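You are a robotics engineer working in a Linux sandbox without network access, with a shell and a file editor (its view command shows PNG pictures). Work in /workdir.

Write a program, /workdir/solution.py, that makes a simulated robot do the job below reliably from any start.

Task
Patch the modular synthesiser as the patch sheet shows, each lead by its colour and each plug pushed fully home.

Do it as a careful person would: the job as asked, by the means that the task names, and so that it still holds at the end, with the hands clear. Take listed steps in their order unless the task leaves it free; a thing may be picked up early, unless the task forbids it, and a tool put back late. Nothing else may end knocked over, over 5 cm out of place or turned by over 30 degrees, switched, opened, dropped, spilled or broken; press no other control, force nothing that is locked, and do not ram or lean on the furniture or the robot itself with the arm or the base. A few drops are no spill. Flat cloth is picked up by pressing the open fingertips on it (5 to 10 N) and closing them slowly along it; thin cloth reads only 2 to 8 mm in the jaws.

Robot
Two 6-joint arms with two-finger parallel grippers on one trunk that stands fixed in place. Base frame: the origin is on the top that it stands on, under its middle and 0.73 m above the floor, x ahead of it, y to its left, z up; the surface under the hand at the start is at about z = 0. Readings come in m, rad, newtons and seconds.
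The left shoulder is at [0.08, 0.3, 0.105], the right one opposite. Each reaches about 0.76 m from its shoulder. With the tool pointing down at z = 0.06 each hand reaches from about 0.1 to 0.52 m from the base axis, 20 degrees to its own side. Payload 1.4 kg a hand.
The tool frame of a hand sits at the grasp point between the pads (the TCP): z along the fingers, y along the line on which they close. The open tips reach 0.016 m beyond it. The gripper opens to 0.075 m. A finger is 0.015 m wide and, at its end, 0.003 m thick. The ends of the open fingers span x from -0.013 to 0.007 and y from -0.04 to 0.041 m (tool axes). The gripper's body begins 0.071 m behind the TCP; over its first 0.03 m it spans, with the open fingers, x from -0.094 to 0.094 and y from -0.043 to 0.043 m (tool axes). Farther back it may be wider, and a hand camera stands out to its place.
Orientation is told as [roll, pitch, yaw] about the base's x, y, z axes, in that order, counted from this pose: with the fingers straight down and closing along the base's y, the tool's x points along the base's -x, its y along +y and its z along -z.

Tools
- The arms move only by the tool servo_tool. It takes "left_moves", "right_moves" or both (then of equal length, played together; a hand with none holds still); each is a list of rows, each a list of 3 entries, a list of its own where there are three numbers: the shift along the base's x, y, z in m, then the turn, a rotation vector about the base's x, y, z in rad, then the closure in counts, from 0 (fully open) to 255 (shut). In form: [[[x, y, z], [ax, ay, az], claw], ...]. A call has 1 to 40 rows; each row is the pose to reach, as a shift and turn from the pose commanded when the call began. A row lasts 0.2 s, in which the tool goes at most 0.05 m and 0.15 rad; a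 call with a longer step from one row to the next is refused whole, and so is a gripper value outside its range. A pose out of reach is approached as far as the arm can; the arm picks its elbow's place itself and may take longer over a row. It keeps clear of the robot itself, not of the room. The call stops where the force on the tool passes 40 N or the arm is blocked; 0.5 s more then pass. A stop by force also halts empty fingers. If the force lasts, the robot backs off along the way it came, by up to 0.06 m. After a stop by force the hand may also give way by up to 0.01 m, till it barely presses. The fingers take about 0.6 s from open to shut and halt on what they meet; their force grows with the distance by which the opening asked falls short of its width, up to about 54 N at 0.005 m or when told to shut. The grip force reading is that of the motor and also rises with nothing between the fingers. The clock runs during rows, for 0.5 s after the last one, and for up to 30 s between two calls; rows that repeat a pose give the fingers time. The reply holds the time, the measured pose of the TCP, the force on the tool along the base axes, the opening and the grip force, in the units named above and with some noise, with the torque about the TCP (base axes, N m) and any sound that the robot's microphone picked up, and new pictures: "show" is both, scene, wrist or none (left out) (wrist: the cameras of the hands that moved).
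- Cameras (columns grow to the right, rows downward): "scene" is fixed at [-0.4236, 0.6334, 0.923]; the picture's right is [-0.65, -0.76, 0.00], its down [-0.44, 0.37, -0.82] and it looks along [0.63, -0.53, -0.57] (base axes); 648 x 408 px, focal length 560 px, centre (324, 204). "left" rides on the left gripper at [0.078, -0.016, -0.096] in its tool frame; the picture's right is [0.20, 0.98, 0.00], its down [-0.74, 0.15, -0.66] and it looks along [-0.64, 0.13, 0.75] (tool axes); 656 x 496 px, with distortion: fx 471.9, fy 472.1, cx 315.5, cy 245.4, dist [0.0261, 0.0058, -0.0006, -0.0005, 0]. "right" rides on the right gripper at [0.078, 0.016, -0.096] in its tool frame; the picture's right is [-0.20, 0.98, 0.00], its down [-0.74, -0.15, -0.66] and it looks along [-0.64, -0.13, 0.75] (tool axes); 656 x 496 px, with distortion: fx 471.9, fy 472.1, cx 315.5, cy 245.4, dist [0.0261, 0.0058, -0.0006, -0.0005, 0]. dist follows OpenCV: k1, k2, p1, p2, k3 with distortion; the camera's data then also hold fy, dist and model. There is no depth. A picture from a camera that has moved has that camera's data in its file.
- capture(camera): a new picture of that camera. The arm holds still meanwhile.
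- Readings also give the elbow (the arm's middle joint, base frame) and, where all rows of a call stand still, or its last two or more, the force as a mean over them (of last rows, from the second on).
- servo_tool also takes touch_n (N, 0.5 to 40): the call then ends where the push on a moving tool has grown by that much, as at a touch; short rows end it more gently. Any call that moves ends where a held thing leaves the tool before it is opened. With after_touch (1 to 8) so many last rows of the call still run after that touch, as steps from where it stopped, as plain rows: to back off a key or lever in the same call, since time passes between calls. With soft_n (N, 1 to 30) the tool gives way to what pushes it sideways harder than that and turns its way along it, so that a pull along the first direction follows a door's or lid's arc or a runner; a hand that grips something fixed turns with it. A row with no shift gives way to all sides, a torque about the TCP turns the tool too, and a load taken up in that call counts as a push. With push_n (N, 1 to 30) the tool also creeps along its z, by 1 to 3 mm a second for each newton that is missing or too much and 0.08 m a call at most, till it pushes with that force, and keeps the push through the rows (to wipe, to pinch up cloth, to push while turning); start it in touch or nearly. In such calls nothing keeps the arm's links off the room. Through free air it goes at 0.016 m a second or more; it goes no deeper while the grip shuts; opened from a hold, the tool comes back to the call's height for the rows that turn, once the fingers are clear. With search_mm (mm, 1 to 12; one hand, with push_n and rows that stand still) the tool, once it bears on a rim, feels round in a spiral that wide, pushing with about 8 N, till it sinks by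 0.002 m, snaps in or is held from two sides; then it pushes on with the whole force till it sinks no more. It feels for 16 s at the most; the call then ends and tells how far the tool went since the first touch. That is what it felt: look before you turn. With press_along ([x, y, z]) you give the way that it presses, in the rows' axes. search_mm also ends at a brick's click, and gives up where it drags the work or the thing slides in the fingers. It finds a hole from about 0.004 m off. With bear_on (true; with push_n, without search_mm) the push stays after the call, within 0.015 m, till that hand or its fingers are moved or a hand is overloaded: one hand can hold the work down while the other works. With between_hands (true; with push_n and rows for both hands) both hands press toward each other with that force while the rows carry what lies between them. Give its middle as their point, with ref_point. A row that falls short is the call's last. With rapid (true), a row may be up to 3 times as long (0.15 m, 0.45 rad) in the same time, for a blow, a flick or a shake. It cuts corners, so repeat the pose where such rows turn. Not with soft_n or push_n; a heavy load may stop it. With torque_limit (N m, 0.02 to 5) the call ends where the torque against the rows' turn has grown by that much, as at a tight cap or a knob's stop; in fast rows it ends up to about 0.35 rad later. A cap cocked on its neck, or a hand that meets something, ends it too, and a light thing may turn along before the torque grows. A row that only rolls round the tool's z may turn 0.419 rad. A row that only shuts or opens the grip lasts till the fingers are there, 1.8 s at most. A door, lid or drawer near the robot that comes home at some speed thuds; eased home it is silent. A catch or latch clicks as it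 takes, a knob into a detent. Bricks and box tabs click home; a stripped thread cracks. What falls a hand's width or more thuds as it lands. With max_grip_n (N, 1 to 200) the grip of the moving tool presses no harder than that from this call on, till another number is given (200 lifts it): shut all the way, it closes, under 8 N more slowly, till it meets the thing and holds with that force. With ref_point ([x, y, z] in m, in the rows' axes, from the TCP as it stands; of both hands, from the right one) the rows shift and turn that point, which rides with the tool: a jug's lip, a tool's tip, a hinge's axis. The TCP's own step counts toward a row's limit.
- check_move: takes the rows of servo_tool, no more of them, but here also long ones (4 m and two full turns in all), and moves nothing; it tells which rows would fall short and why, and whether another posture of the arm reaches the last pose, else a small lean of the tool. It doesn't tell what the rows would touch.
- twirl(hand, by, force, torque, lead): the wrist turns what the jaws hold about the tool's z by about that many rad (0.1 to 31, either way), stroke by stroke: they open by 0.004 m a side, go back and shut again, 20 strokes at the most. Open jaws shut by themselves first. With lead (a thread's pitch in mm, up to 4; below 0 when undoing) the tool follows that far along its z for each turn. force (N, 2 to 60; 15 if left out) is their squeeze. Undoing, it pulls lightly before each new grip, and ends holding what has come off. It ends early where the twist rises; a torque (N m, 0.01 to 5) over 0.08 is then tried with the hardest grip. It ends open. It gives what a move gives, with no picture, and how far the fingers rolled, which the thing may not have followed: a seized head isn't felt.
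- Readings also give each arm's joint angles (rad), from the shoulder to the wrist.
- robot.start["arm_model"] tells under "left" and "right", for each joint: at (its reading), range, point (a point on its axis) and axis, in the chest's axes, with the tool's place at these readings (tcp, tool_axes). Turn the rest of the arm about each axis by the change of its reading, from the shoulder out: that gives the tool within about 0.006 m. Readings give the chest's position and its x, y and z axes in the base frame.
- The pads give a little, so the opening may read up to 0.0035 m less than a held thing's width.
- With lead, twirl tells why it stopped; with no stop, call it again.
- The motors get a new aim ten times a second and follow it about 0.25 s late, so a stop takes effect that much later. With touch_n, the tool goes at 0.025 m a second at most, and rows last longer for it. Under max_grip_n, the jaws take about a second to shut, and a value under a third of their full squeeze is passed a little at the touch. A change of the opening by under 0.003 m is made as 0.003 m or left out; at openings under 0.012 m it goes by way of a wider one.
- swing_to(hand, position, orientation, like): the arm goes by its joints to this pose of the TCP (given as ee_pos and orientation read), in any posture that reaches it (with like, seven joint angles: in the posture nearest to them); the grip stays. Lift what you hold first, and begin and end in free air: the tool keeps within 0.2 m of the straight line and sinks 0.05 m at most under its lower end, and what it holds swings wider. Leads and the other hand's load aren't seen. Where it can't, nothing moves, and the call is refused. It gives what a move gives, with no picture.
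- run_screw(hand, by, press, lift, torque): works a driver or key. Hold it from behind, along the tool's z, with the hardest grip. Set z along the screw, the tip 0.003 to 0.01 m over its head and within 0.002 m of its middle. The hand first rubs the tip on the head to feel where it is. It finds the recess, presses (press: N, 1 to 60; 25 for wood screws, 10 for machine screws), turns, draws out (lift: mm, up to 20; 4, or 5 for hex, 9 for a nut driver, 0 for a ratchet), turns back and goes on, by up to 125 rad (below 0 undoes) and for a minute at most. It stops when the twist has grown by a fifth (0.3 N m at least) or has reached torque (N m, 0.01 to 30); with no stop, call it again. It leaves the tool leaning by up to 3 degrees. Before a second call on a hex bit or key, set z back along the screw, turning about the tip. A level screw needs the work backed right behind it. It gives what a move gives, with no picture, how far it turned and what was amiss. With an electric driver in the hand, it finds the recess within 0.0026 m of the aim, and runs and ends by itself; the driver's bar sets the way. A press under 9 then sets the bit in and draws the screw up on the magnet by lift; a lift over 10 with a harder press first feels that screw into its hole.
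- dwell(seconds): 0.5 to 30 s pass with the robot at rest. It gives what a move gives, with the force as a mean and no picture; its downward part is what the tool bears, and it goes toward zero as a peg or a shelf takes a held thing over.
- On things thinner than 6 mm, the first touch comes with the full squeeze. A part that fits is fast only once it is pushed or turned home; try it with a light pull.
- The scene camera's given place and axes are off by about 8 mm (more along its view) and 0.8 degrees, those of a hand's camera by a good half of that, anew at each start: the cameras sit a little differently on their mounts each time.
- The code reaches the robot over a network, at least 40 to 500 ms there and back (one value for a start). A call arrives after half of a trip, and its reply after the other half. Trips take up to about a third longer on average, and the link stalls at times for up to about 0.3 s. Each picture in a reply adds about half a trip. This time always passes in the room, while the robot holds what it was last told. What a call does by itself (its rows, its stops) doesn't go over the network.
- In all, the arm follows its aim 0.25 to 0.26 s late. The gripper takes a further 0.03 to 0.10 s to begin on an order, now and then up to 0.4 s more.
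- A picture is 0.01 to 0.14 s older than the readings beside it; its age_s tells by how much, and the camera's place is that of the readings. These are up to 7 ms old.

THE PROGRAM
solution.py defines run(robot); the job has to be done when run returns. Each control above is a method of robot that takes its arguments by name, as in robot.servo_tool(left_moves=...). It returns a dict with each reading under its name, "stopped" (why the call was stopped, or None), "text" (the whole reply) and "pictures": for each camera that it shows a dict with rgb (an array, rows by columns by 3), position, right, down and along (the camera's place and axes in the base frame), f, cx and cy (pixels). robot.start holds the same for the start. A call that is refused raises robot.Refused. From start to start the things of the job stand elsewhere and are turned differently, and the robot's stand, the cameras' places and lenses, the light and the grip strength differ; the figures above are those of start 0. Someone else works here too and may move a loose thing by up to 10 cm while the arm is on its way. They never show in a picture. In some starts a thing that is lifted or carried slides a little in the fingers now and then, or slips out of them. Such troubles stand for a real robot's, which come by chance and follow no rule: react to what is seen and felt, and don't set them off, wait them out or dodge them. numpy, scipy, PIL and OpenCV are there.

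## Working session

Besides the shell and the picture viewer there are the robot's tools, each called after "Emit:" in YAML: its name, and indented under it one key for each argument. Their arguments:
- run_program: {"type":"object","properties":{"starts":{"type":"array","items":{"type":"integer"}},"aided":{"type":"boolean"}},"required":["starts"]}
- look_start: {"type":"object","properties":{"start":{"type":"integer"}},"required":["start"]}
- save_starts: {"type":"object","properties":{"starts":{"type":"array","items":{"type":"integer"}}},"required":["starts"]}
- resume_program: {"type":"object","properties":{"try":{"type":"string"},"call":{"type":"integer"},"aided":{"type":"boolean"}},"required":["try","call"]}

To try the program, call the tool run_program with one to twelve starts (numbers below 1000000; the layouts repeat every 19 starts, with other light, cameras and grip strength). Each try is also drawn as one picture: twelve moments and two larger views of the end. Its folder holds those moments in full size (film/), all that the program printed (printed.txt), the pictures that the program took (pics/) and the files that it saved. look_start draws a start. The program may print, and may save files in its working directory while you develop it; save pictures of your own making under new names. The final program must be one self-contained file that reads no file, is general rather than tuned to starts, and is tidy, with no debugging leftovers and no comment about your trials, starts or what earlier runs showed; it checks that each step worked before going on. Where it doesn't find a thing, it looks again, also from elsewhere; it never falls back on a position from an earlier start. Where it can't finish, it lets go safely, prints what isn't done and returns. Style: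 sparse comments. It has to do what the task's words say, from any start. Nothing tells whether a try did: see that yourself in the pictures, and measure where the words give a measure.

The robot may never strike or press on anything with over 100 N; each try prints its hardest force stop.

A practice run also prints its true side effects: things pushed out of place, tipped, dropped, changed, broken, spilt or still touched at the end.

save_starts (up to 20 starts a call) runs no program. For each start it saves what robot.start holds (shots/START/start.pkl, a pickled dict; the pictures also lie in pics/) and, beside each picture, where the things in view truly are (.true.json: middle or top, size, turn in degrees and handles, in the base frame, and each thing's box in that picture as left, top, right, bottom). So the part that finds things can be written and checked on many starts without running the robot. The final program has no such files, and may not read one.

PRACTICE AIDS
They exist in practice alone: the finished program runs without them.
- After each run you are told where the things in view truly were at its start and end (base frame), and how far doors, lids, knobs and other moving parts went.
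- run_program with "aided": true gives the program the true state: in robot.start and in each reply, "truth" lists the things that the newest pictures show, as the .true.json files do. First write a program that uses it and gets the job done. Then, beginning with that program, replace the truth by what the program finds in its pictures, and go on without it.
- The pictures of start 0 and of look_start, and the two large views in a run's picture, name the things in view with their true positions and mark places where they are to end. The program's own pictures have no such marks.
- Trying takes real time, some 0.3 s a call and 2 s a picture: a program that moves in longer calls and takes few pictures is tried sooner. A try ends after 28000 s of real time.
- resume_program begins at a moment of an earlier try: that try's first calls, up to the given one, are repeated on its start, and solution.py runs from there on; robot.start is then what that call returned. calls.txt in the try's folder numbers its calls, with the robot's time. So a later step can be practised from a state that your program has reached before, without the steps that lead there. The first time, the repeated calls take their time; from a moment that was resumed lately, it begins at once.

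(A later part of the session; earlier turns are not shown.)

```bash
cd /workdir && ls src dev && wc src/* && cat src/a_geom.py src/c_arm.py
```

```text
dev:
base.py
dbg.py
e1.py
e2.py
e3.py
e4.py
e5.py
e6.py
e7.py
e8.py
ed.py
kin0.py
ld.py
lm.py
mk.sh
mont.py
mv.py
n.sh
plot.py
r.sh
s.py
t1.py
t10.py
t11.py
t12.py
t13.py
t14.py
t15.py
t16.py
t17.py
t18.py
t19.py
t2.py
t20.py
t21.py
t22.py
t23.py
t24.py
t25.py
t26.py
t27.py
t28.py
t3.py
t30.py
t31.py
t32.py
t4.py
t40.py
t41.py
t42.py
t43.py
t44.py
t45.py
t46.py
t47.py
t48.py
t49.py
t5.py
t50.py
t51.py
t52.py
t53.py
t6.py
t7.py
t8.py
t9.py
vis0.py
x1.py
x2.py
x3.py
x30.py
x31.py
x32.py
x4.py
x5.py

src:
a_geom.py
b_vision.py
c_arm.py
d_scene.py
e_job.py
  146   830  5888 src/a_geom.py
  384  2527 19745 src/b_vision.py
  222  1358 11064 src/c_arm.py
  283  1940 15763 src/d_scene.py
  638  3665 34279 src/e_job.py
 1673 10320 86739 total
"""Patch a modular synthesiser as its patch sheet shows."""
from collections import Counter
from itertools import combinations, permutations, product

import cv2
import numpy as np
from scipy.optimize import least_squares
from scipy.spatial.transform import Rotation

rad = np.radians
norm = np.linalg.norm
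UP = np.array([0.0, 0.0, 1.0])
TOOL_DOWN = np.diag([-1.0, 1.0, -1.0])
JOINTS = [0, 1, 3, 4, 5, 6]
MAX_OPENING, PICK_OPENINGS = 0.075, (0.028, 0.022, 0.034)
STIFFNESS = np.array([80.0, 80.0, 80.0, 10.0, 10.0, 10.0])
FRICTION = rad([0.2, 0.5, 0.5, 0.25, 0.4, 0.2])
USUAL_OFFSETS, OFFSET_SPREAD = rad([0, 1.4, -0.6, 2.3, 0, 0]), rad([1.3, 0.8, 0.8, 1.5, 2, 2])

# In the tool's frame: a fingertip, where a plug is pinched, and a finger's sections (z, thickness, least x).
TIP = np.array([0.005, 0.0015, 0.016])
PINCH = np.array([-0.003, 0.0, 0.012])
FINGER = np.array([[0.016, 0.002, -0.005], [-0.015, 0.0075, -0.022], [-0.036, 0.016, -0.045], [-0.056, 0.024, -0.088]])

# The panel's frame: x toward the knobs, y to the left, origin in the middle of its face.
COLUMN, ROW, PANEL_Z = 0.052, 0.037, 0.052
SOCKETS = [(c, r) for c in range(6) for r in range(3) if (c, r) not in ((0, 2), (2, 2))]
JACKS = np.array([[0.024 - r * ROW, (2.5 - c) * COLUMN, 0.0] for c, r in SOCKETS])
HALF_DEPTH, HALF_WIDTH = 0.084, 0.169
SHEET_SCALE, SHEET_LEAN = 1.067, rad(30)

# A plug, measured from the middle of its body toward its pin: body, tail and cable, as (place, radius) of their rims.
BODY_R, PIN_END, HOME_Z = 0.0058, 0.0268, 0.012
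PLUG = np.array([[(0.0128, BODY_R), (-0.0146, BODY_R)], [(-0.012, 0.0045), (-0.023, 0.0028)], [(-0.021, 0.002), (-0.045, 0.002)]])

# Slants (degrees) at which a plug may be taken, with their costs, and where its middle lies once it is swung in.
SLANTS = {22: 0.3, 32: 0.0, 46: 0.3, 60: 0.4, 68: 0.7, 76: 1.2, 84: 2.0, 92: 5.0, 105: 9.0, 120: 9.5,
          -60: 9.5, -75: 9.0, -90: 8.5, -105: 9.0, -120: 9.5}
WIPED = np.array([-0.003, 0.0, 0.019])

# Poses over the panel from which each hand is calibrated: x, y toward its side, z, azimuth, lean and claw.
SURVEY = ((-0.09, 0.07, 0.11, -20, 12, 255), (-0.02, 0.05, 0.07, 40, 25, 0), (-0.03, 0.07, 0.06, -10, 10, 0),
          (-0.03, -0.04, 0.06, -40, 25, 0), (-0.03, 0.1, 0.09, -80, 5, 0))

# Hue from, hue to (degrees) and least saturation.
COLOURS = {"red": (-15, 10, 0.45), "orange": (13, 28.5, 0.63), "yellow": (42, 60, 0.58),
           "green": (90, 160, 0.28), "blue": (200, 235, 0.38), "purple": (245, 300, 0.28)}


def unit(v):
    return np.asarray(v, float) / max(norm(v), 1e-12)


def rot(v):
    return cv2.Rodrigues(np.asarray(v, float))[0]


def rotvec(R):
    return Rotation.from_matrix(R).as_rotvec()


def yawed(angle):
    return rot([0.0, 0.0, angle])


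def heading(v):
    return np.arctan2(v[1], v[0])


def level(v):
    return np.array([v[0], v[1], 0.0])


def direction(azimuth, rise=0.0):
    return np.array([np.cos(azimuth) * np.cos(rise), np.sin(azimuth) * np.cos(rise), np.sin(rise)])


def wrapped(angle):
    return (angle + np.pi) % (2 * np.pi) - np.pi


def angle_between(a, b):
    return np.arccos(np.clip(unit(a) @ unit(b), -1, 1))


def turn_onto(a, b):
    return rot(unit(np.cross(a, b)) * angle_between(a, b))


def facing(azimuth, lean=0.0):
    """Tool axes with the camera looking toward the azimuth and the fingers leaning that way."""
    return yawed(azimuth) @ rot([0.0, -lean, 0.0]) @ TOOL_DOWN


def holding(axis, slant, roll=0.0):
    """Tool axes that hold a plug with this axis from above, its pin slanting toward the camera by that much."""
    down = rot(axis * roll) @ unit(axis * axis[2] - UP) * np.sign(slant)
    x, z = axis * np.sin(slant) - down * np.cos(slant), axis * np.cos(slant) + down * np.sin(slant)
    return np.c_[x, np.cross(z, x), z]


def planned_hold(slant):
    """Where a plug is to sit in the fingers (see in_hand)."""
    return np.r_[PINCH + 0.004 * np.array([np.sin(slant), 0, np.cos(slant)]), slant, 0]


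def claw_for(opening):
    return int(round(255 * (1 - opening / MAX_OPENING)))


class Chain:
    """An arm's kinematics."""

    def __init__(self, model, chest):
        self.home = np.array(model["at"])[JOINTS]
        self.low, self.high = np.array(model["range"])[JOINTS].T
        self.low[2], self.high[3] = self.low[2] + rad(17), self.high[3] - rad(4)
        self.points = np.array(model["point"])[JOINTS] + chest
        self.axes = np.array([unit(a) for a in np.array(model["axis"])[JOINTS]])
        self.tcp = np.array(model["tcp"]) + chest
        self.tool = Rotation.from_matrix(np.array(model["tool_axes"]).T).as_matrix()

    def forward(self, q):
        """The tool's place and axes, and each joint's point and axis."""
        R, t = np.eye(3), np.zeros(3)
        points, axes = np.empty((6, 3)), np.empty((6, 3))
        for i, (point, axis) in enumerate(zip(self.points, self.axes)):
            points[i], axes[i] = R @ point + t, R @ axis
            R = R @ rot(axis * (q[i] - self.home[i]))
            t = points[i] - R @ point
        return R @ self.tcp + t, R @ self.tool, points, axes

    def inverse(self, p, R, q=None, shift=0.0, margin=0.0, weight=0.2):
        """Joint angles nearest to the pose, and by how much they miss it."""
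        q = (self.home if q is None else q).copy()
        miss = np.inf
        for _ in range(60):
            at, axes_at, points, axes = self.forward(q)
            error = np.r_[p - at, weight * rotvec(R @ axes_at.T)]
            before, miss = miss, norm(error)
            if miss < 2e-5 or abs(before - miss) < 2e-3 * miss:
                break
            J = np.vstack([np.cross(axes, at - points).T, weight * axes.T])
            step = np.linalg.solve(J.T @ J + 1e-4 * np.eye(6), J.T @ error)
            q = np.clip(q + step * min(1, 0.5 / abs(step).max()), self.low + shift + margin, self.high + shift - margin)
        return q, miss


class Arm:
    """One arm. Poses are true ones: the readings corrected by the joint offsets found at the start."""

    def __init__(self, robot, name, readings):
        self.robot, self.name, self.readings = robot, name, readings
        self.side = 1 if name == "left" else -1
        self.chain = Chain(readings["arm_model"][name], np.array(readings["chest position"]))
        self.base = level(self.chain.points[0])
        self.shoulder = self.base + readings["chest position"][2] * UP
        self.offsets = USUAL_OFFSETS
        self.drag = np.zeros(6)
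        self.gains = np.ones(3)
        self.claw = 0
        self.events = Counter()
        self.hold = planned_hold(np.pi / 2)
        picture = readings["pictures"][name]
        p, R = self.aim = self.read_pose()
        axes = np.c_[picture["right"], picture["down"], picture["along"]]
        self.eye, self.eye_axes = R.T @ (picture["position"] - p), Rotation.from_matrix(R.T @ axes).as_matrix()

    def read(self, what):
        return np.array(self.readings[f"{self.name}_{what}"])

    def read_pose(self):
        return self.read("ee_pos"), Rotation.from_euler("xyz", self.read("orientation")).as_matrix() @ TOOL_DOWN

    def read_joints(self):
        q = self.read("joint angles")[JOINTS]
        at, axes_at, points, axes = self.chain.forward(q)
        p, R = self.read_pose()
        J = np.vstack([np.cross(axes, at - points).T, 0.2 * axes.T])
        return q + np.linalg.solve(J.T @ J + 1e-3 * np.eye(6), J.T @ np.r_[p - at, 0.2 * rotvec(R @ axes_at.T)])

    def joints(self):
        return self.read_joints() + self.offsets

    def aimed_joints(self):
        return self.chain.inverse(*self.aim, self.read_joints())[0] + self.offsets

    def pose(self, q=None):
        return self.chain.forward(self.joints() if q is None else q)[:2]

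    def place_of(self, point):
        p, R = self.pose()
        return p + R @ point

    def nearest(self, p, R, near=None, margin=0.02, weight=0.2):
        return self.chain.inverse(np.asarray(p, float), R, near, self.offsets, margin, weight)

    def seed(self, p, R):
        outward = heading(p - self.base)
        q = self.chain.home.copy()
        q[[0, 5]] = np.sign(self.chain.axes[[0, 5], 2]) * [outward, wrapped(heading(R[:, 1]) - np.pi / 2 - outward)]
        return q

    def solve(self, p, R, margin=0.04):
        near = self.seed(p, R)
        if abs(near[5]) > 2.7:
            return None
        q, miss = self.nearest(p, R, near, margin)
        return q if miss < 5e-4 else None

    def within_limits(self, q):
        return (q - self.offsets > self.chain.low).all() and (q - self.offsets < self.chain.high).all()

    def note(self, reply):
        self.readings.update(reply)
        self.events.update(word for word in ("snap", "pop") if word in str(reply.get("heard")))
        self.events["lean"] += "leant" in reply["text"]
        return reply

    def steps(self, poses):
        aims = [self.aim]
        for p, R in poses:
            p0, R0 = aims[-1]
            turn = rotvec(R @ R0.T)
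            count = int(max(norm(p - p0) / 0.048, norm(turn) / 0.145)) + 1
            aims += [(p0 + (p - p0) * k / count, rot(turn * k / count) @ R0) for k in range(1, count + 1)]
        return aims

    def send(self, path, claw=None, **options):
        """Aim at these joint angles in turn. False if the arm was stopped, or met something and has backed off."""
        self.claw = self.claw if claw is None else int(claw)
        aims = self.steps(self.pose(np.clip(q - self.offsets, self.chain.low, self.chain.high)) for q in path)
        for first in range(0, len(aims) - 1, 40):
            rows = aims[first:first + 41]
            if "leant" in self.play(rows[1:], **options)["text"]:
                at, axes = self.read_pose()
                reached = np.argmin([norm(p - at) + 0.1 * norm(R - axes) for p, R in rows])
                self.play(self.steps(rows[max(reached - 5, 0):reached + 1][::-1])[1:41])
            if self.aim is not rows[-1]:
                return False
        return True

    def play(self, rows, **options):
        p0, R0 = self.aim
        moves = [[(p - p0).tolist(), rotvec(R @ R0.T).tolist(), self.claw] for p, R in rows]
        reply = self.note(self.robot.servo_tool(**{f"{self.name}_moves": moves}, **options))
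        self.aim, force = rows[-1], self.read("contact_force")
        if reply["stopped"] or "out of reach" in reply["text"] or self.lag() > 0.04 + norm(force) / 120:
            D('RESYNC',mm(self.lag()),force) #DBG
            self.aim = self.read_pose() if reply["stopped"] or norm(force) < 8 else self.pose(self.pushing(self.read_joints(), -force, PINCH))
        return reply

    def lag(self):
        return norm(self.aim[0] - self.read("ee_pos"))

    def trim(self):
        """At rest in free air: draw the remembered aim, which drifts, toward where the arm is."""
        (aim, aimed), (p, R) = self.aim, self.read_pose()
        shift, turn = p - aim, rotvec(R @ aimed.T)
        share = 0.8 if norm(shift) > 0.009 and norm(self.read("contact_force")) < 5 else 0.2
        self.aim, self.drag = (aim + share * shift, rot(share * turn) @ aimed), np.zeros(6)

    def between(self, q0, q1, step=0.035):
        poses = [self.pose(q0 + (q1 - q0) * k / 4) for k in range(5)]
        steps = [max(norm(a[0] - b[0]) / step, norm(rotvec(a[1] @ b[1].T)) / 0.13) for a, b in zip(poses, poses[1:])]
        count = int(4 * max(steps)) + 1
        return [q0 + (q1 - q0) * k / count for k in range(1, count + 1)]

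    def through(self, stations, step=0.035):
        stations = [self.aimed_joints(), *stations]
        return [q for a, b in zip(stations, stations[1:]) for q in self.between(a, b, step)]

    def shifted(self, q, shift, weight=0.2):
        p, R = self.pose(q)
        return self.nearest(p + shift, R, q, 0.01, weight)[0]

    def nudge(self, shift, step=0.008):
        return self.send(self.through([self.shifted(self.aimed_joints(), shift)], step))

    def bring(self, point, target, R, step=0.012):
        return self.send(self.through([self.nearest(target - R @ point, R, self.aimed_joints(), 0.01, 0.05)[0]], step))

    def creep(self, shift):
        """A small move, each joint being aimed beyond its goal by as much as friction will hold it back."""
        q = self.joints()
        goal = self.shifted(q, shift)
        lead = self.drag + FRICTION * np.clip((goal - q) / rad(0.1), -1, 1)
        self.send([q + lead, *self.between(q + lead, goal + lead, 0.004)])
        return goal - self.joints()

    def adjust(self, shift):
        """Creep through free air, and learn from what is left over."""
        self.drag = np.clip(self.drag + 0.6 * self.creep(shift), -3 * FRICTION, 3 * FRICTION)

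    def pushing(self, q, force, point):
        """The aim that makes the soft joints, standing at q, bear with this force on a point of the tool."""
        p, R, points, axes = self.chain.forward(q)
        return q + np.cross(axes, p + R @ point - points) @ force / STIFFNESS

    def grip(self, claw, force=200, sink=0.0):
        q = self.aimed_joints()
        return self.send([self.shifted(q, -sink * UP) if sink else q] * 3, claw, max_grip_n=force)

    def finger_sections(self, opening):
        return np.array([[[[x, way * (opening / 2 + y), z] for x, y in ((0.0065, 0), (0.0065, thick), (rear, 0.8 * thick), (rear, 0))]
                          for z, thick, rear in FINGER] for way in (1, -1)])

    def view(self, picture):
        p, R = self.pose()
        sections = self.finger_sections(self.read("opening"))
        solids = [finger[k:k + 2].reshape(-1, 3) for finger in sections for k in range(len(FINGER) - 1)]
        solids.append(np.array([[x, y, z] for x in (0.008, -0.094) for y in (-0.05, 0.05) for z in (-0.056, -0.09)]))
        return View(picture, p + R @ self.eye, R @ self.eye_axes, self.gains, [solid @ R.T + p for solid in solids])

    def look(self):
        return self.view(self.note(self.robot.capture(camera=self.name))["pictures"][self.name])

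    def spheres(self, q, opening):
        """Middles and radii of spheres that cover the hand and the arm, with some room to spare."""
        p, R, points, axes = self.chain.forward(q)
        sections = self.finger_sections(opening)
        shares = np.linspace(0, 1, 5)[:, None, None, None, None]
        fingers = (sections[:, :-1] * (1 - shares) + sections[:, 1:] * shares).reshape(-1, 3)
        plate = [[x, y, -0.075] for x in (0.004, -0.044, -0.09) for y in (-0.04, 0.04)]
        hand = np.vstack([fingers, plate, [self.eye, [0.03, 0, -0.11], [-0.044, 0, -0.115], [-0.044, 0, -0.165]]])
        links = [points[4], points[4] - 0.03 * axes[4], *np.linspace(points[3], points[2], 5), *np.linspace(points[2], self.base, 5)]
        radii = np.r_[0.001 + 0.09 * (0.016 - fingers[:, 2]), [0.012] * 6, 0.022, 0.015, 0.04, 0.04, [0.048] * 12]
        return np.vstack([hand @ R.T + p, links]), radii

    def find_eye(self, views):
        """Correct the camera's place on the hand by where it sees the open fingertips."""
        view = views[0]
        dark = (np.mean([v.dark() for v in views], axis=0) > 0.6).astype(np.uint8)
        tips = np.array([TIP * [1, way, 1] + [0, way * self.read("opening") / 2, 0] for way in (1, -1)])
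        seen = [find_fingertip(dark, uv) for uv in view.lens((tips - self.eye) @ self.eye_axes)]
        if any(uv is None for uv in seen):
            return False

        def residuals(x):
            uv = view.lens((tips - self.eye - x[:3]) @ self.eye_axes @ rot(x[3:]))
            return np.r_[(uv - seen).ravel() / 0.3, x[:3] / 0.01, x[3:] / 0.005]

        x = least_squares(residuals, np.zeros(6)).x
        self.eye, self.eye_axes = self.eye + x[:3], self.eye_axes @ rot(x[3:])
        return True

    def holds_something(self):
        return self.claw == 255 and self.read("opening") > 0.002

    def holds_plug(self):
        return self.claw == 255 and 0.0095 < self.read("opening") < 0.0128

    def see_hold(self, colour):
        """Look how a plug of that colour sits in the fingers, and keep that as hold. False if none is seen."""
        view, (p, R) = self.look(), self.pose()
        image = np.dstack([np.sqrt(view.smooth), cv2.blur(view.mask(colour, 0.04).astype(np.float32), (3, 3))])
        score, hold = max((fit_hold(view, image, p, R, slant) for slant in rad(np.arange(26, 100, 14))), key=lambda fit: fit[0])
        centre, axis = in_hand(hold)
        coloured = sample(image[..., 3], view.pixels(p + (centre + np.outer([0, 0.004, 0.008, 0.02, 0.023], axis)) @ R.T))
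        if hold[3] < rad(50):
            # Foreshortened, the plug looks flatter than it is.
            hold[3] -= rad(3)
            hold[:3] += PIN_END * (axis - in_hand(hold)[1])
        D('hold',mm(hold[:3]),deg(hold[3:]),round(score,1),coloured.round(1),self.read('opening'),true_slant(self,colour)) #DBG
        if score < 23 or coloured[:3].max() < 0.5 or coloured[3:].min() > 0.5 or not self.holds_plug():
            return False
        self.hold = hold
        return True
```

```bash
cd /workdir && cat src/d_scene.py
```

```text
class Panel:
    """The synthesiser's place, and a map of the print on its face by which a hand's camera finds its own place."""

    CELL = 0.0005

    def __init__(self):
        self.p, self.R = np.array([0.28, 0.0, PANEL_Z]), np.eye(3)
        x, y = np.mgrid[-0.082:0.05:self.CELL, -0.154:0.154:self.CELL]
        self.cells = np.dstack([x, y, 0 * x])
        self.forget()

    def forget(self):
        self.sightings = []
        self.print = np.ones(self.cells.shape[:2], np.float32)
        self.sharpness = np.zeros_like(self.print)

    def at(self, x, y, z=0.0):
        return self.p + self.R @ [x, y, z]

    def local(self, points):
        return (points - self.p) @ self.R

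    def beside(self, points):
        return box_distance(self.local(points)[..., :2], 0, np.array([HALF_DEPTH, HALF_WIDTH]))

    def jack(self, index):
        return self.at(*JACKS[index])

    def place(self, p, R):
        self.p, self.R = level(p) + PANEL_Z * UP, yawed(heading(R[:, 0]))

    def sight(self, arm, view):
        """Look for the jacks in a view, and note them if there is no doubt which is which."""
        uv = panel_rings(view)
        matches = grid_matches(view, uv, PANEL_Z * UP, np.eye(3))
        best = [match for match in matches if len(match[0]) == len(matches[0][0])]
        if not best:
            return False
        jacks, seen, p, R = min(best, key=lambda match: norm(match[2] - self.p))
        if not self.sightings:
            self.place(p, R)
        expected = any(sighting[0] is arm for sighting in self.sightings) and norm(p - self.p) < 0.02
        if not (len(jacks) >= 12 and len(best) == 1 or len(jacks) >= 6 and expected):
            return False
        self.sightings.append((arm, arm.read_joints(), view.lens, JACKS[jacks], uv[seen]))
        flat, _, sharpness = self.flatten(view, p, R)
        better = sharpness > self.sharpness
        self.print[better], self.sharpness[better] = flat[better], sharpness[better]
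        return True

    def white_balance(self, view):
        points = self.cells[::8, ::8].reshape(-1, 3) @ self.R.T + self.p
        white = np.median(sample(view.smooth, view.pixels(points[view.sees(points)])), axis=0)
        return np.clip(white.mean() / white, 0.8, 1.25)

    def calibrate(self, arms):
        """Find the arms' joint offsets together with the panel's place. Tells whether all sightings fit."""
        def residuals(x):
            errors = []
            for arm, q, lens, jacks, uv in self.sightings:
                p, R = arm.pose(q + (x[:6] if arm is arms[0] else x[6:12]))
                points = jacks @ yawed(x[14]).T + [x[12], x[13], PANEL_Z]
                errors.append((lens(((points - p) @ R - arm.eye) @ arm.eye_axes) - uv).ravel() / 4)
            return np.r_[np.concatenate(errors), (x[:12] - np.tile(USUAL_OFFSETS, 2)) / np.tile(OFFSET_SPREAD, 2)]

        x = least_squares(residuals, np.r_[arms[0].offsets, arms[1].offsets, self.p[:2], heading(self.R[:, 0])], loss="soft_l1").x
        arms[0].offsets, arms[1].offsets = x[:6], x[6:12]
        self.place(x[12:14], yawed(x[14]))
        D('calib',4*abs(residuals(x)[:-12]).max(),4*abs(residuals(x)[:-12]).mean()) #DBG
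        return abs(residuals(x)).max() < 8

    def flatten(self, view, p, R, cells=None):
        """The face as seen from above: its brightness, each cell's pixel, and pixels per mm (0 where it is hidden)."""
        points = (self.cells if cells is None else cells) @ R.T + p
        uv = np.clip(view.pixels(points), -99, 9999).astype(np.float32)
        coloured = (view.hsv[..., 1] > 0.3) & (view.smooth.max(2) - view.smooth.min(2) > 22)
        free = 1 - cv2.dilate(view.hand | coloured.astype(np.uint8), disc(5))
        seen = (cv2.remap(free, uv, None, cv2.INTER_NEAREST) > 0) & (view.depth(points) > 0.03)
        grey = cv2.remap(view.grey, uv, None, cv2.INTER_LINEAR, borderMode=cv2.BORDER_REPLICATE)
        ground = cv2.blur(cv2.dilate(grey * seen, np.ones((31, 31), np.uint8)), (15, 15))
        flat = np.where(seen, np.minimum(grey / np.maximum(0.9 * ground, 1), 1), 1).astype(np.float32)
        return flat, uv, seen * 0.001 * view.f * abs((view.p - p) @ R[:, 2]) / ((points - view.p) ** 2).sum(2)

    def search(self, view):
        """The rough place and axes, far round the last ones, at which the print fits this view best."""
        def ink(flat, seen):
            coarse, seen = (cv2.resize(image.astype(np.float32), None, fx=0.25, fy=0.25, interpolation=cv2.INTER_AREA) for image in (flat, seen))
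            return np.clip(cv2.GaussianBlur(coarse, (0, 0), 0.8) - cv2.GaussianBlur(coarse, (0, 0), 4), -0.25, 0.25) * seen

        reach = 0.14
        x, y = np.mgrid[-0.082 - reach:0.05 + reach:self.CELL, -0.154 - reach:0.154 + reach:self.CELL]
        flat, _, sharpness = self.flatten(view, self.p, self.R, np.dstack([x, y, 0 * x]))
        seen, printed = ink(flat, sharpness > 0.4), ink(self.print, self.sharpness > 0)
        middle = (0.154 + reach) / (4 * self.CELL), (0.082 + reach) / (4 * self.CELL)
        fits = []
        for turn in np.arange(-36, 37, 1.5):
            turned = cv2.warpAffine(seen, cv2.getRotationMatrix2D(middle, -turn, 1), seen.shape[::-1])
            _, peak, _, (column, row) = cv2.minMaxLoc(cv2.matchTemplate(turned, printed, cv2.TM_CCORR))
            fits.append((peak, turn, 4 * self.CELL * row - reach, 4 * self.CELL * column - reach))
        _, turn, x, y = max(fits)
        self.dbg=sorted(fits)[::-1] #DBG
        R = self.R @ yawed(rad(turn))
        return self.p + R @ [x, y, 0], R

    def track(self, view, origin, axes):
        """The panel's place and axes as this view has them, from a close guess; or None."""
        corners = cv2.goodFeaturesToTrack(self.print, 400, 0.03, 9, blockSize=9).reshape(-1, 2).astype(int)

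        def pose_of(x):
            turn = rot(x[3:])
            return view.p + turn @ (origin - view.p) + x[:3], turn @ axes

        x, half = np.zeros(6), 14
        for reach, scale in ((30, 3.0), (8, 1.0), (3, 0.5)):
            flat, uv, sharpness = self.flatten(view, *pose_of(x))
            pad = half + reach
            flat = np.pad(flat, pad, constant_values=1)
            printed = np.pad(np.where(sharpness > 0, self.print, np.float32(1)) if reach < 10 else self.print, half, constant_values=1)
            usable = cv2.blur((sharpness > 0.45).astype(np.float32), (2 * half, 2 * half)) > 0.8
            points, pixels = [], []
            for column, row in corners[usable[corners[:, 1], corners[:, 0]]]:
                score = cv2.matchTemplate(flat[row:row + 2 * pad + 1, column:column + 2 * pad + 1],
                                          printed[row:row + 2 * half + 1, column:column + 2 * half + 1], cv2.TM_CCOEFF_NORMED)
                _, peak, _, (j, i) = cv2.minMaxLoc(score)
                if 0.65 < peak < 1 and 0 < min(i, j) and max(i, j) < 2 * reach:
                    fine = [(c - a) / (2 * (2 * b - a - c) + 1e-9) for a, b, c in (score[i, j - 1:j + 2], score[i - 1:i + 2, j])]
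                    points.append(self.cells[row, column])
                    pixels.append(sample(uv, np.array([column + j - reach, row + i - reach]) + fine))
            if len(points) < 6:
                return None

            def errors(y):
                p, R = pose_of(y)
                return view.pixels(np.array(points) @ R.T + p) - pixels

            for width in (6 * scale, scale):
                x = least_squares(lambda y: np.r_[errors(y).ravel() / width, y[:3] / 0.006, y[3:] / 0.02], x,
                                  loss="cauchy", x_scale=[1, 1, 1, 8, 8, 8]).x
            good = norm(errors(x), axis=1) < 3 * scale
        return pose_of(x) if good.sum() >= max(6, 0.4 * usable[corners[:, 1], corners[:, 0]].sum()) else None

    def displacement(self, p, R):
        return norm((JACKS @ (R - self.R).T + p - self.p)[:, :2], axis=1).max()

    def confirm(self, view):
        """The place and axes that this view gives the panel, if it is where it was."""
        found = self.track(view, self.p, self.R)
        return found if found and self.displacement(*found) < 0.01 else None


def box_distance(points, middle, half):
    beyond = abs(points - middle) - half
    return norm(np.maximum(beyond, 0), axis=-1) + np.minimum(beyond.max(-1), 0)


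def trunk_distance(points):
    return np.hypot(np.maximum(points[:, 0] + 0.15 * points[:, 2], 0), points[:, 1]) - 0.05


class Room:
    """What the arms have to keep clear of, and ways through it."""

    def __init__(self, arms):
        self.arms = arms
        self.panel = Panel()
        self.sheet = None
        self.board = self.panel.p, self.panel.R
        self.table = None
        self.seated = {}

    def sheet_pose(self):
        """The place and axes of the drawing on the patch sheet."""
        if self.sheet is None:
            return self.panel.at(0.22, 0, 0.1), self.panel.R @ rot([0, SHEET_LEAN - np.pi / 2, 0])
        return self.sheet

    def find_table(self, views):
        """Fit a rectangle to the wood on both sides of the sheet: the middle of its rear edge, its axes and its half width."""
        middle = level(self.sheet_pose()[0])
        x, y = np.mgrid[-0.15:0.25:0.003, -0.6:0.6:0.003]
        points = np.dstack([x, y, 0 * x])
        seen = np.array([view.sees(points + middle) for view in views]) & (abs(y) > 0.22)
        saturation = np.array([sample(view.hsv[..., 1], view.pixels(points + middle)) for view in views])
        votes = np.sign((seen * np.sign(saturation - 0.55 * np.percentile(saturation[seen], 80))).sum(0)).ravel()
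        bins, fits = (np.arange(-0.2, 0.3, 0.003), np.arange(0, 0.6, 0.003)), []
        for yaw in rad(np.arange(-20, 20, 0.5)):
            ahead, aside, _ = (points.reshape(-1, 3) @ yawed(yaw)).T
            sums = np.array([np.histogram2d(ahead, side * aside, bins, weights=votes)[0].cumsum(0).cumsum(1) for side in (1, -1)])
            rear = sums.max(2).sum(0).argmax()
            fits.append((sums[:, rear].max(1).sum(), yaw, bins[0][rear + 1], *bins[1][sums[:, rear].argmax(1) + 1]))
        _, yaw, rear, left, right = max(fits)
        D('table',deg(yaw),mm([rear,left,right])) #DBG
        if 0.06 < rear < 0.2 and 0.4 < min(left, right) and max(left, right) < 0.55:
            self.table = middle + yawed(yaw) @ [rear, (left - right) / 2, 0], yawed(yaw), (left + right) / 2

    def distance(self, points):
        local = self.panel.local(points)
        p, R = self.sheet_pose()
        page = (points - p) @ R
        behind = (points - p) @ unit(level(R[:, 0]))
        posts = [((0.063, (2.5 - column) * COLUMN, 0), (0.009, 0.009, 0.016)) for column in range(6)]
        posts += [(JACKS[jack], half) for jack in self.seated for half in ((0.006, 0.006, 0.04), (0.002, 0.002, 0.06))]
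        middles, halves = np.array(posts + [((0, 0, -0.03), (HALF_DEPTH, HALF_WIDTH, 0.03))]).swapaxes(0, 1)
        rear, axes, half = self.table or (p + 0.1 * unit(level(R[:, 0])), yawed(heading(R[:, 0])), 0.46)
        table = (points - rear) @ axes
        margin = 0.005 * min(sum(arm.events["lean"] for arm in self.arms), 3)
        return np.min([points[:, 2], trunk_distance(points), box_distance(local[:, None], middles, halves).min(1),
                       box_distance((points - self.board[0]) @ self.board[1], -PANEL_Z * UP, [HALF_DEPTH + 0.02, HALF_WIDTH + 0.02, 0.008]),
                       np.max([page[:, 2], abs(page[:, 1]) - 0.205, points[:, 2] - 0.26, behind - 0.11], axis=0) - 0.012 - margin,
                       np.minimum(-table[:, 0], np.maximum(half - abs(table[:, 1]), 0.25 - points[:, 0])) - margin], axis=0)

    def other(self, arm):
        return self.arms[arm is self.arms[0]]

    def clearance(self, arm, q, opening=0.012, lift=0.0):
        middles, radii = arm.spheres(q, opening)
        middles += lift * UP
        other = self.other(arm)
        others, sizes = (part[-22:] for part in other.spheres(other.read("joint angles")[JOINTS] + other.offsets, 0))
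        apart = norm(middles[-22:, None] - others, axis=2) - radii[-22:, None] - sizes
        shoulder = norm(middles[:-10] - arm.shoulder, axis=1) - radii[:-10]
        return min((self.distance(middles[:-2]) - radii[:-2]).min(), apart.min() - 0.01, shoulder.min() - 0.073)

    def raised(self, arm, q, height):
        return arm.shifted(q, max(height - arm.pose(q)[0][2], 0) * UP, weight=0.02)

    def travel(self, arm, goal, height=0.0, claw=None, step=0.035):
        """Go to these joint angles by a clear way, crossing over at that height or higher."""
        start, best = arm.aimed_joints(), None
        opening = max(arm.read("opening"), 0 if claw is None else MAX_OPENING * (1 - claw / 255))
        needed = min(0.008, self.clearance(arm, start, opening), self.clearance(arm, goal, opening)) - 0.001
        for top, inward in ((0, 0), (0.1, 0), (0.16, 0), (0.16, 0.06), (0.22, 0), (0.2, 0.12), (0.3, 0), (0.3, 0.15)):
            stations = [self.raised(arm, q, max(top, height)) for q in (start, goal)]
            middle = self.raised(arm, np.mean(stations, axis=0), max(top, height))
            if inward:
                middle = arm.shifted(middle, inward * unit(level(arm.base - arm.pose(middle)[0])), weight=0.02)
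            path = arm.through([q for q in (stations[0], middle, stations[1]) if min(norm(q - start), norm(q - goal)) > 0.02] + [goal], step)
            room = min(self.clearance(arm, q, opening) for q in path)
            if best is None or room > best[0]:
                best = room, path
            if room >= needed:
                break
        if best[0] < needed - 0.012 or not arm.send(best[1], claw):
            D('TRAVEL FAILED',best[0],needed) #DBG
            return False
        arm.trim()
        return True

    def viewpoint(self, arm, target, distance, azimuth, slope, opening=0.0):
        """Joint angles from which the camera sees the target, if it can toward that azimuth and that far from straight down."""
        options = [((turn / 50) ** 2 + ((lean + 25 - np.degrees(slope)) / 22) ** 2 + 6 * np.log(zoom) ** 2, turn, lean, zoom)
                   for turn in range(-135, 136, 15) for lean in range(-10, 71, 10) for zoom in (0.8, 1, 1.25, 1.55)]
        for _, turn, lean, zoom in sorted(options):
            R = facing(azimuth + rad(turn), rad(lean))
            eye = target - zoom * distance * (R @ unit(arm.eye_axes @ [0, -0.28, 1]))
            p = eye - R @ arm.eye
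            if p[2] < (0.06 if self.panel.beside(p) > 0.05 else 0.17 if self.seated else 0.11) or norm(level(p - arm.base)) < 0.13:
                continue
            if self.distance(np.linspace(eye, target, 12)[:-2]).min() < 0:
                continue
            q = arm.solve(p, R)
            if q is not None and self.clearance(arm, q, opening) > 0.015:
                return q
        return None

    def look_at(self, arm, target, distance, azimuth, slope=rad(30), claw=255):
        q = self.viewpoint(arm, target, distance, azimuth, slope, MAX_OPENING * (1 - claw / 255))
        if q is None or not self.travel(arm, q, self.crossing_height(arm, q), claw):
            return None
        return arm.look()

    def crossing_height(self, arm, goal):
        """How high the tool has to stay on its way there, for the leads on the panel."""
        way = np.linspace(arm.pose()[0], arm.pose(goal)[0], 8)
        near = self.panel.beside(way).min() < 0.04
        return 0.0 if norm(way[0] - way[-1]) < 0.03 else 0.06 if not near else 0.18 if self.seated else 0.11

    def park(self, arm):
        y = arm.side * max(0.33, arm.side * self.panel.p[1] + 0.38)
        q = arm.nearest([0.24, y, 0.16], facing(0, rad(10)))[0]
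        return abs(q - arm.joints()).max() < 0.1 or self.travel(arm, q, self.crossing_height(arm, q))
```

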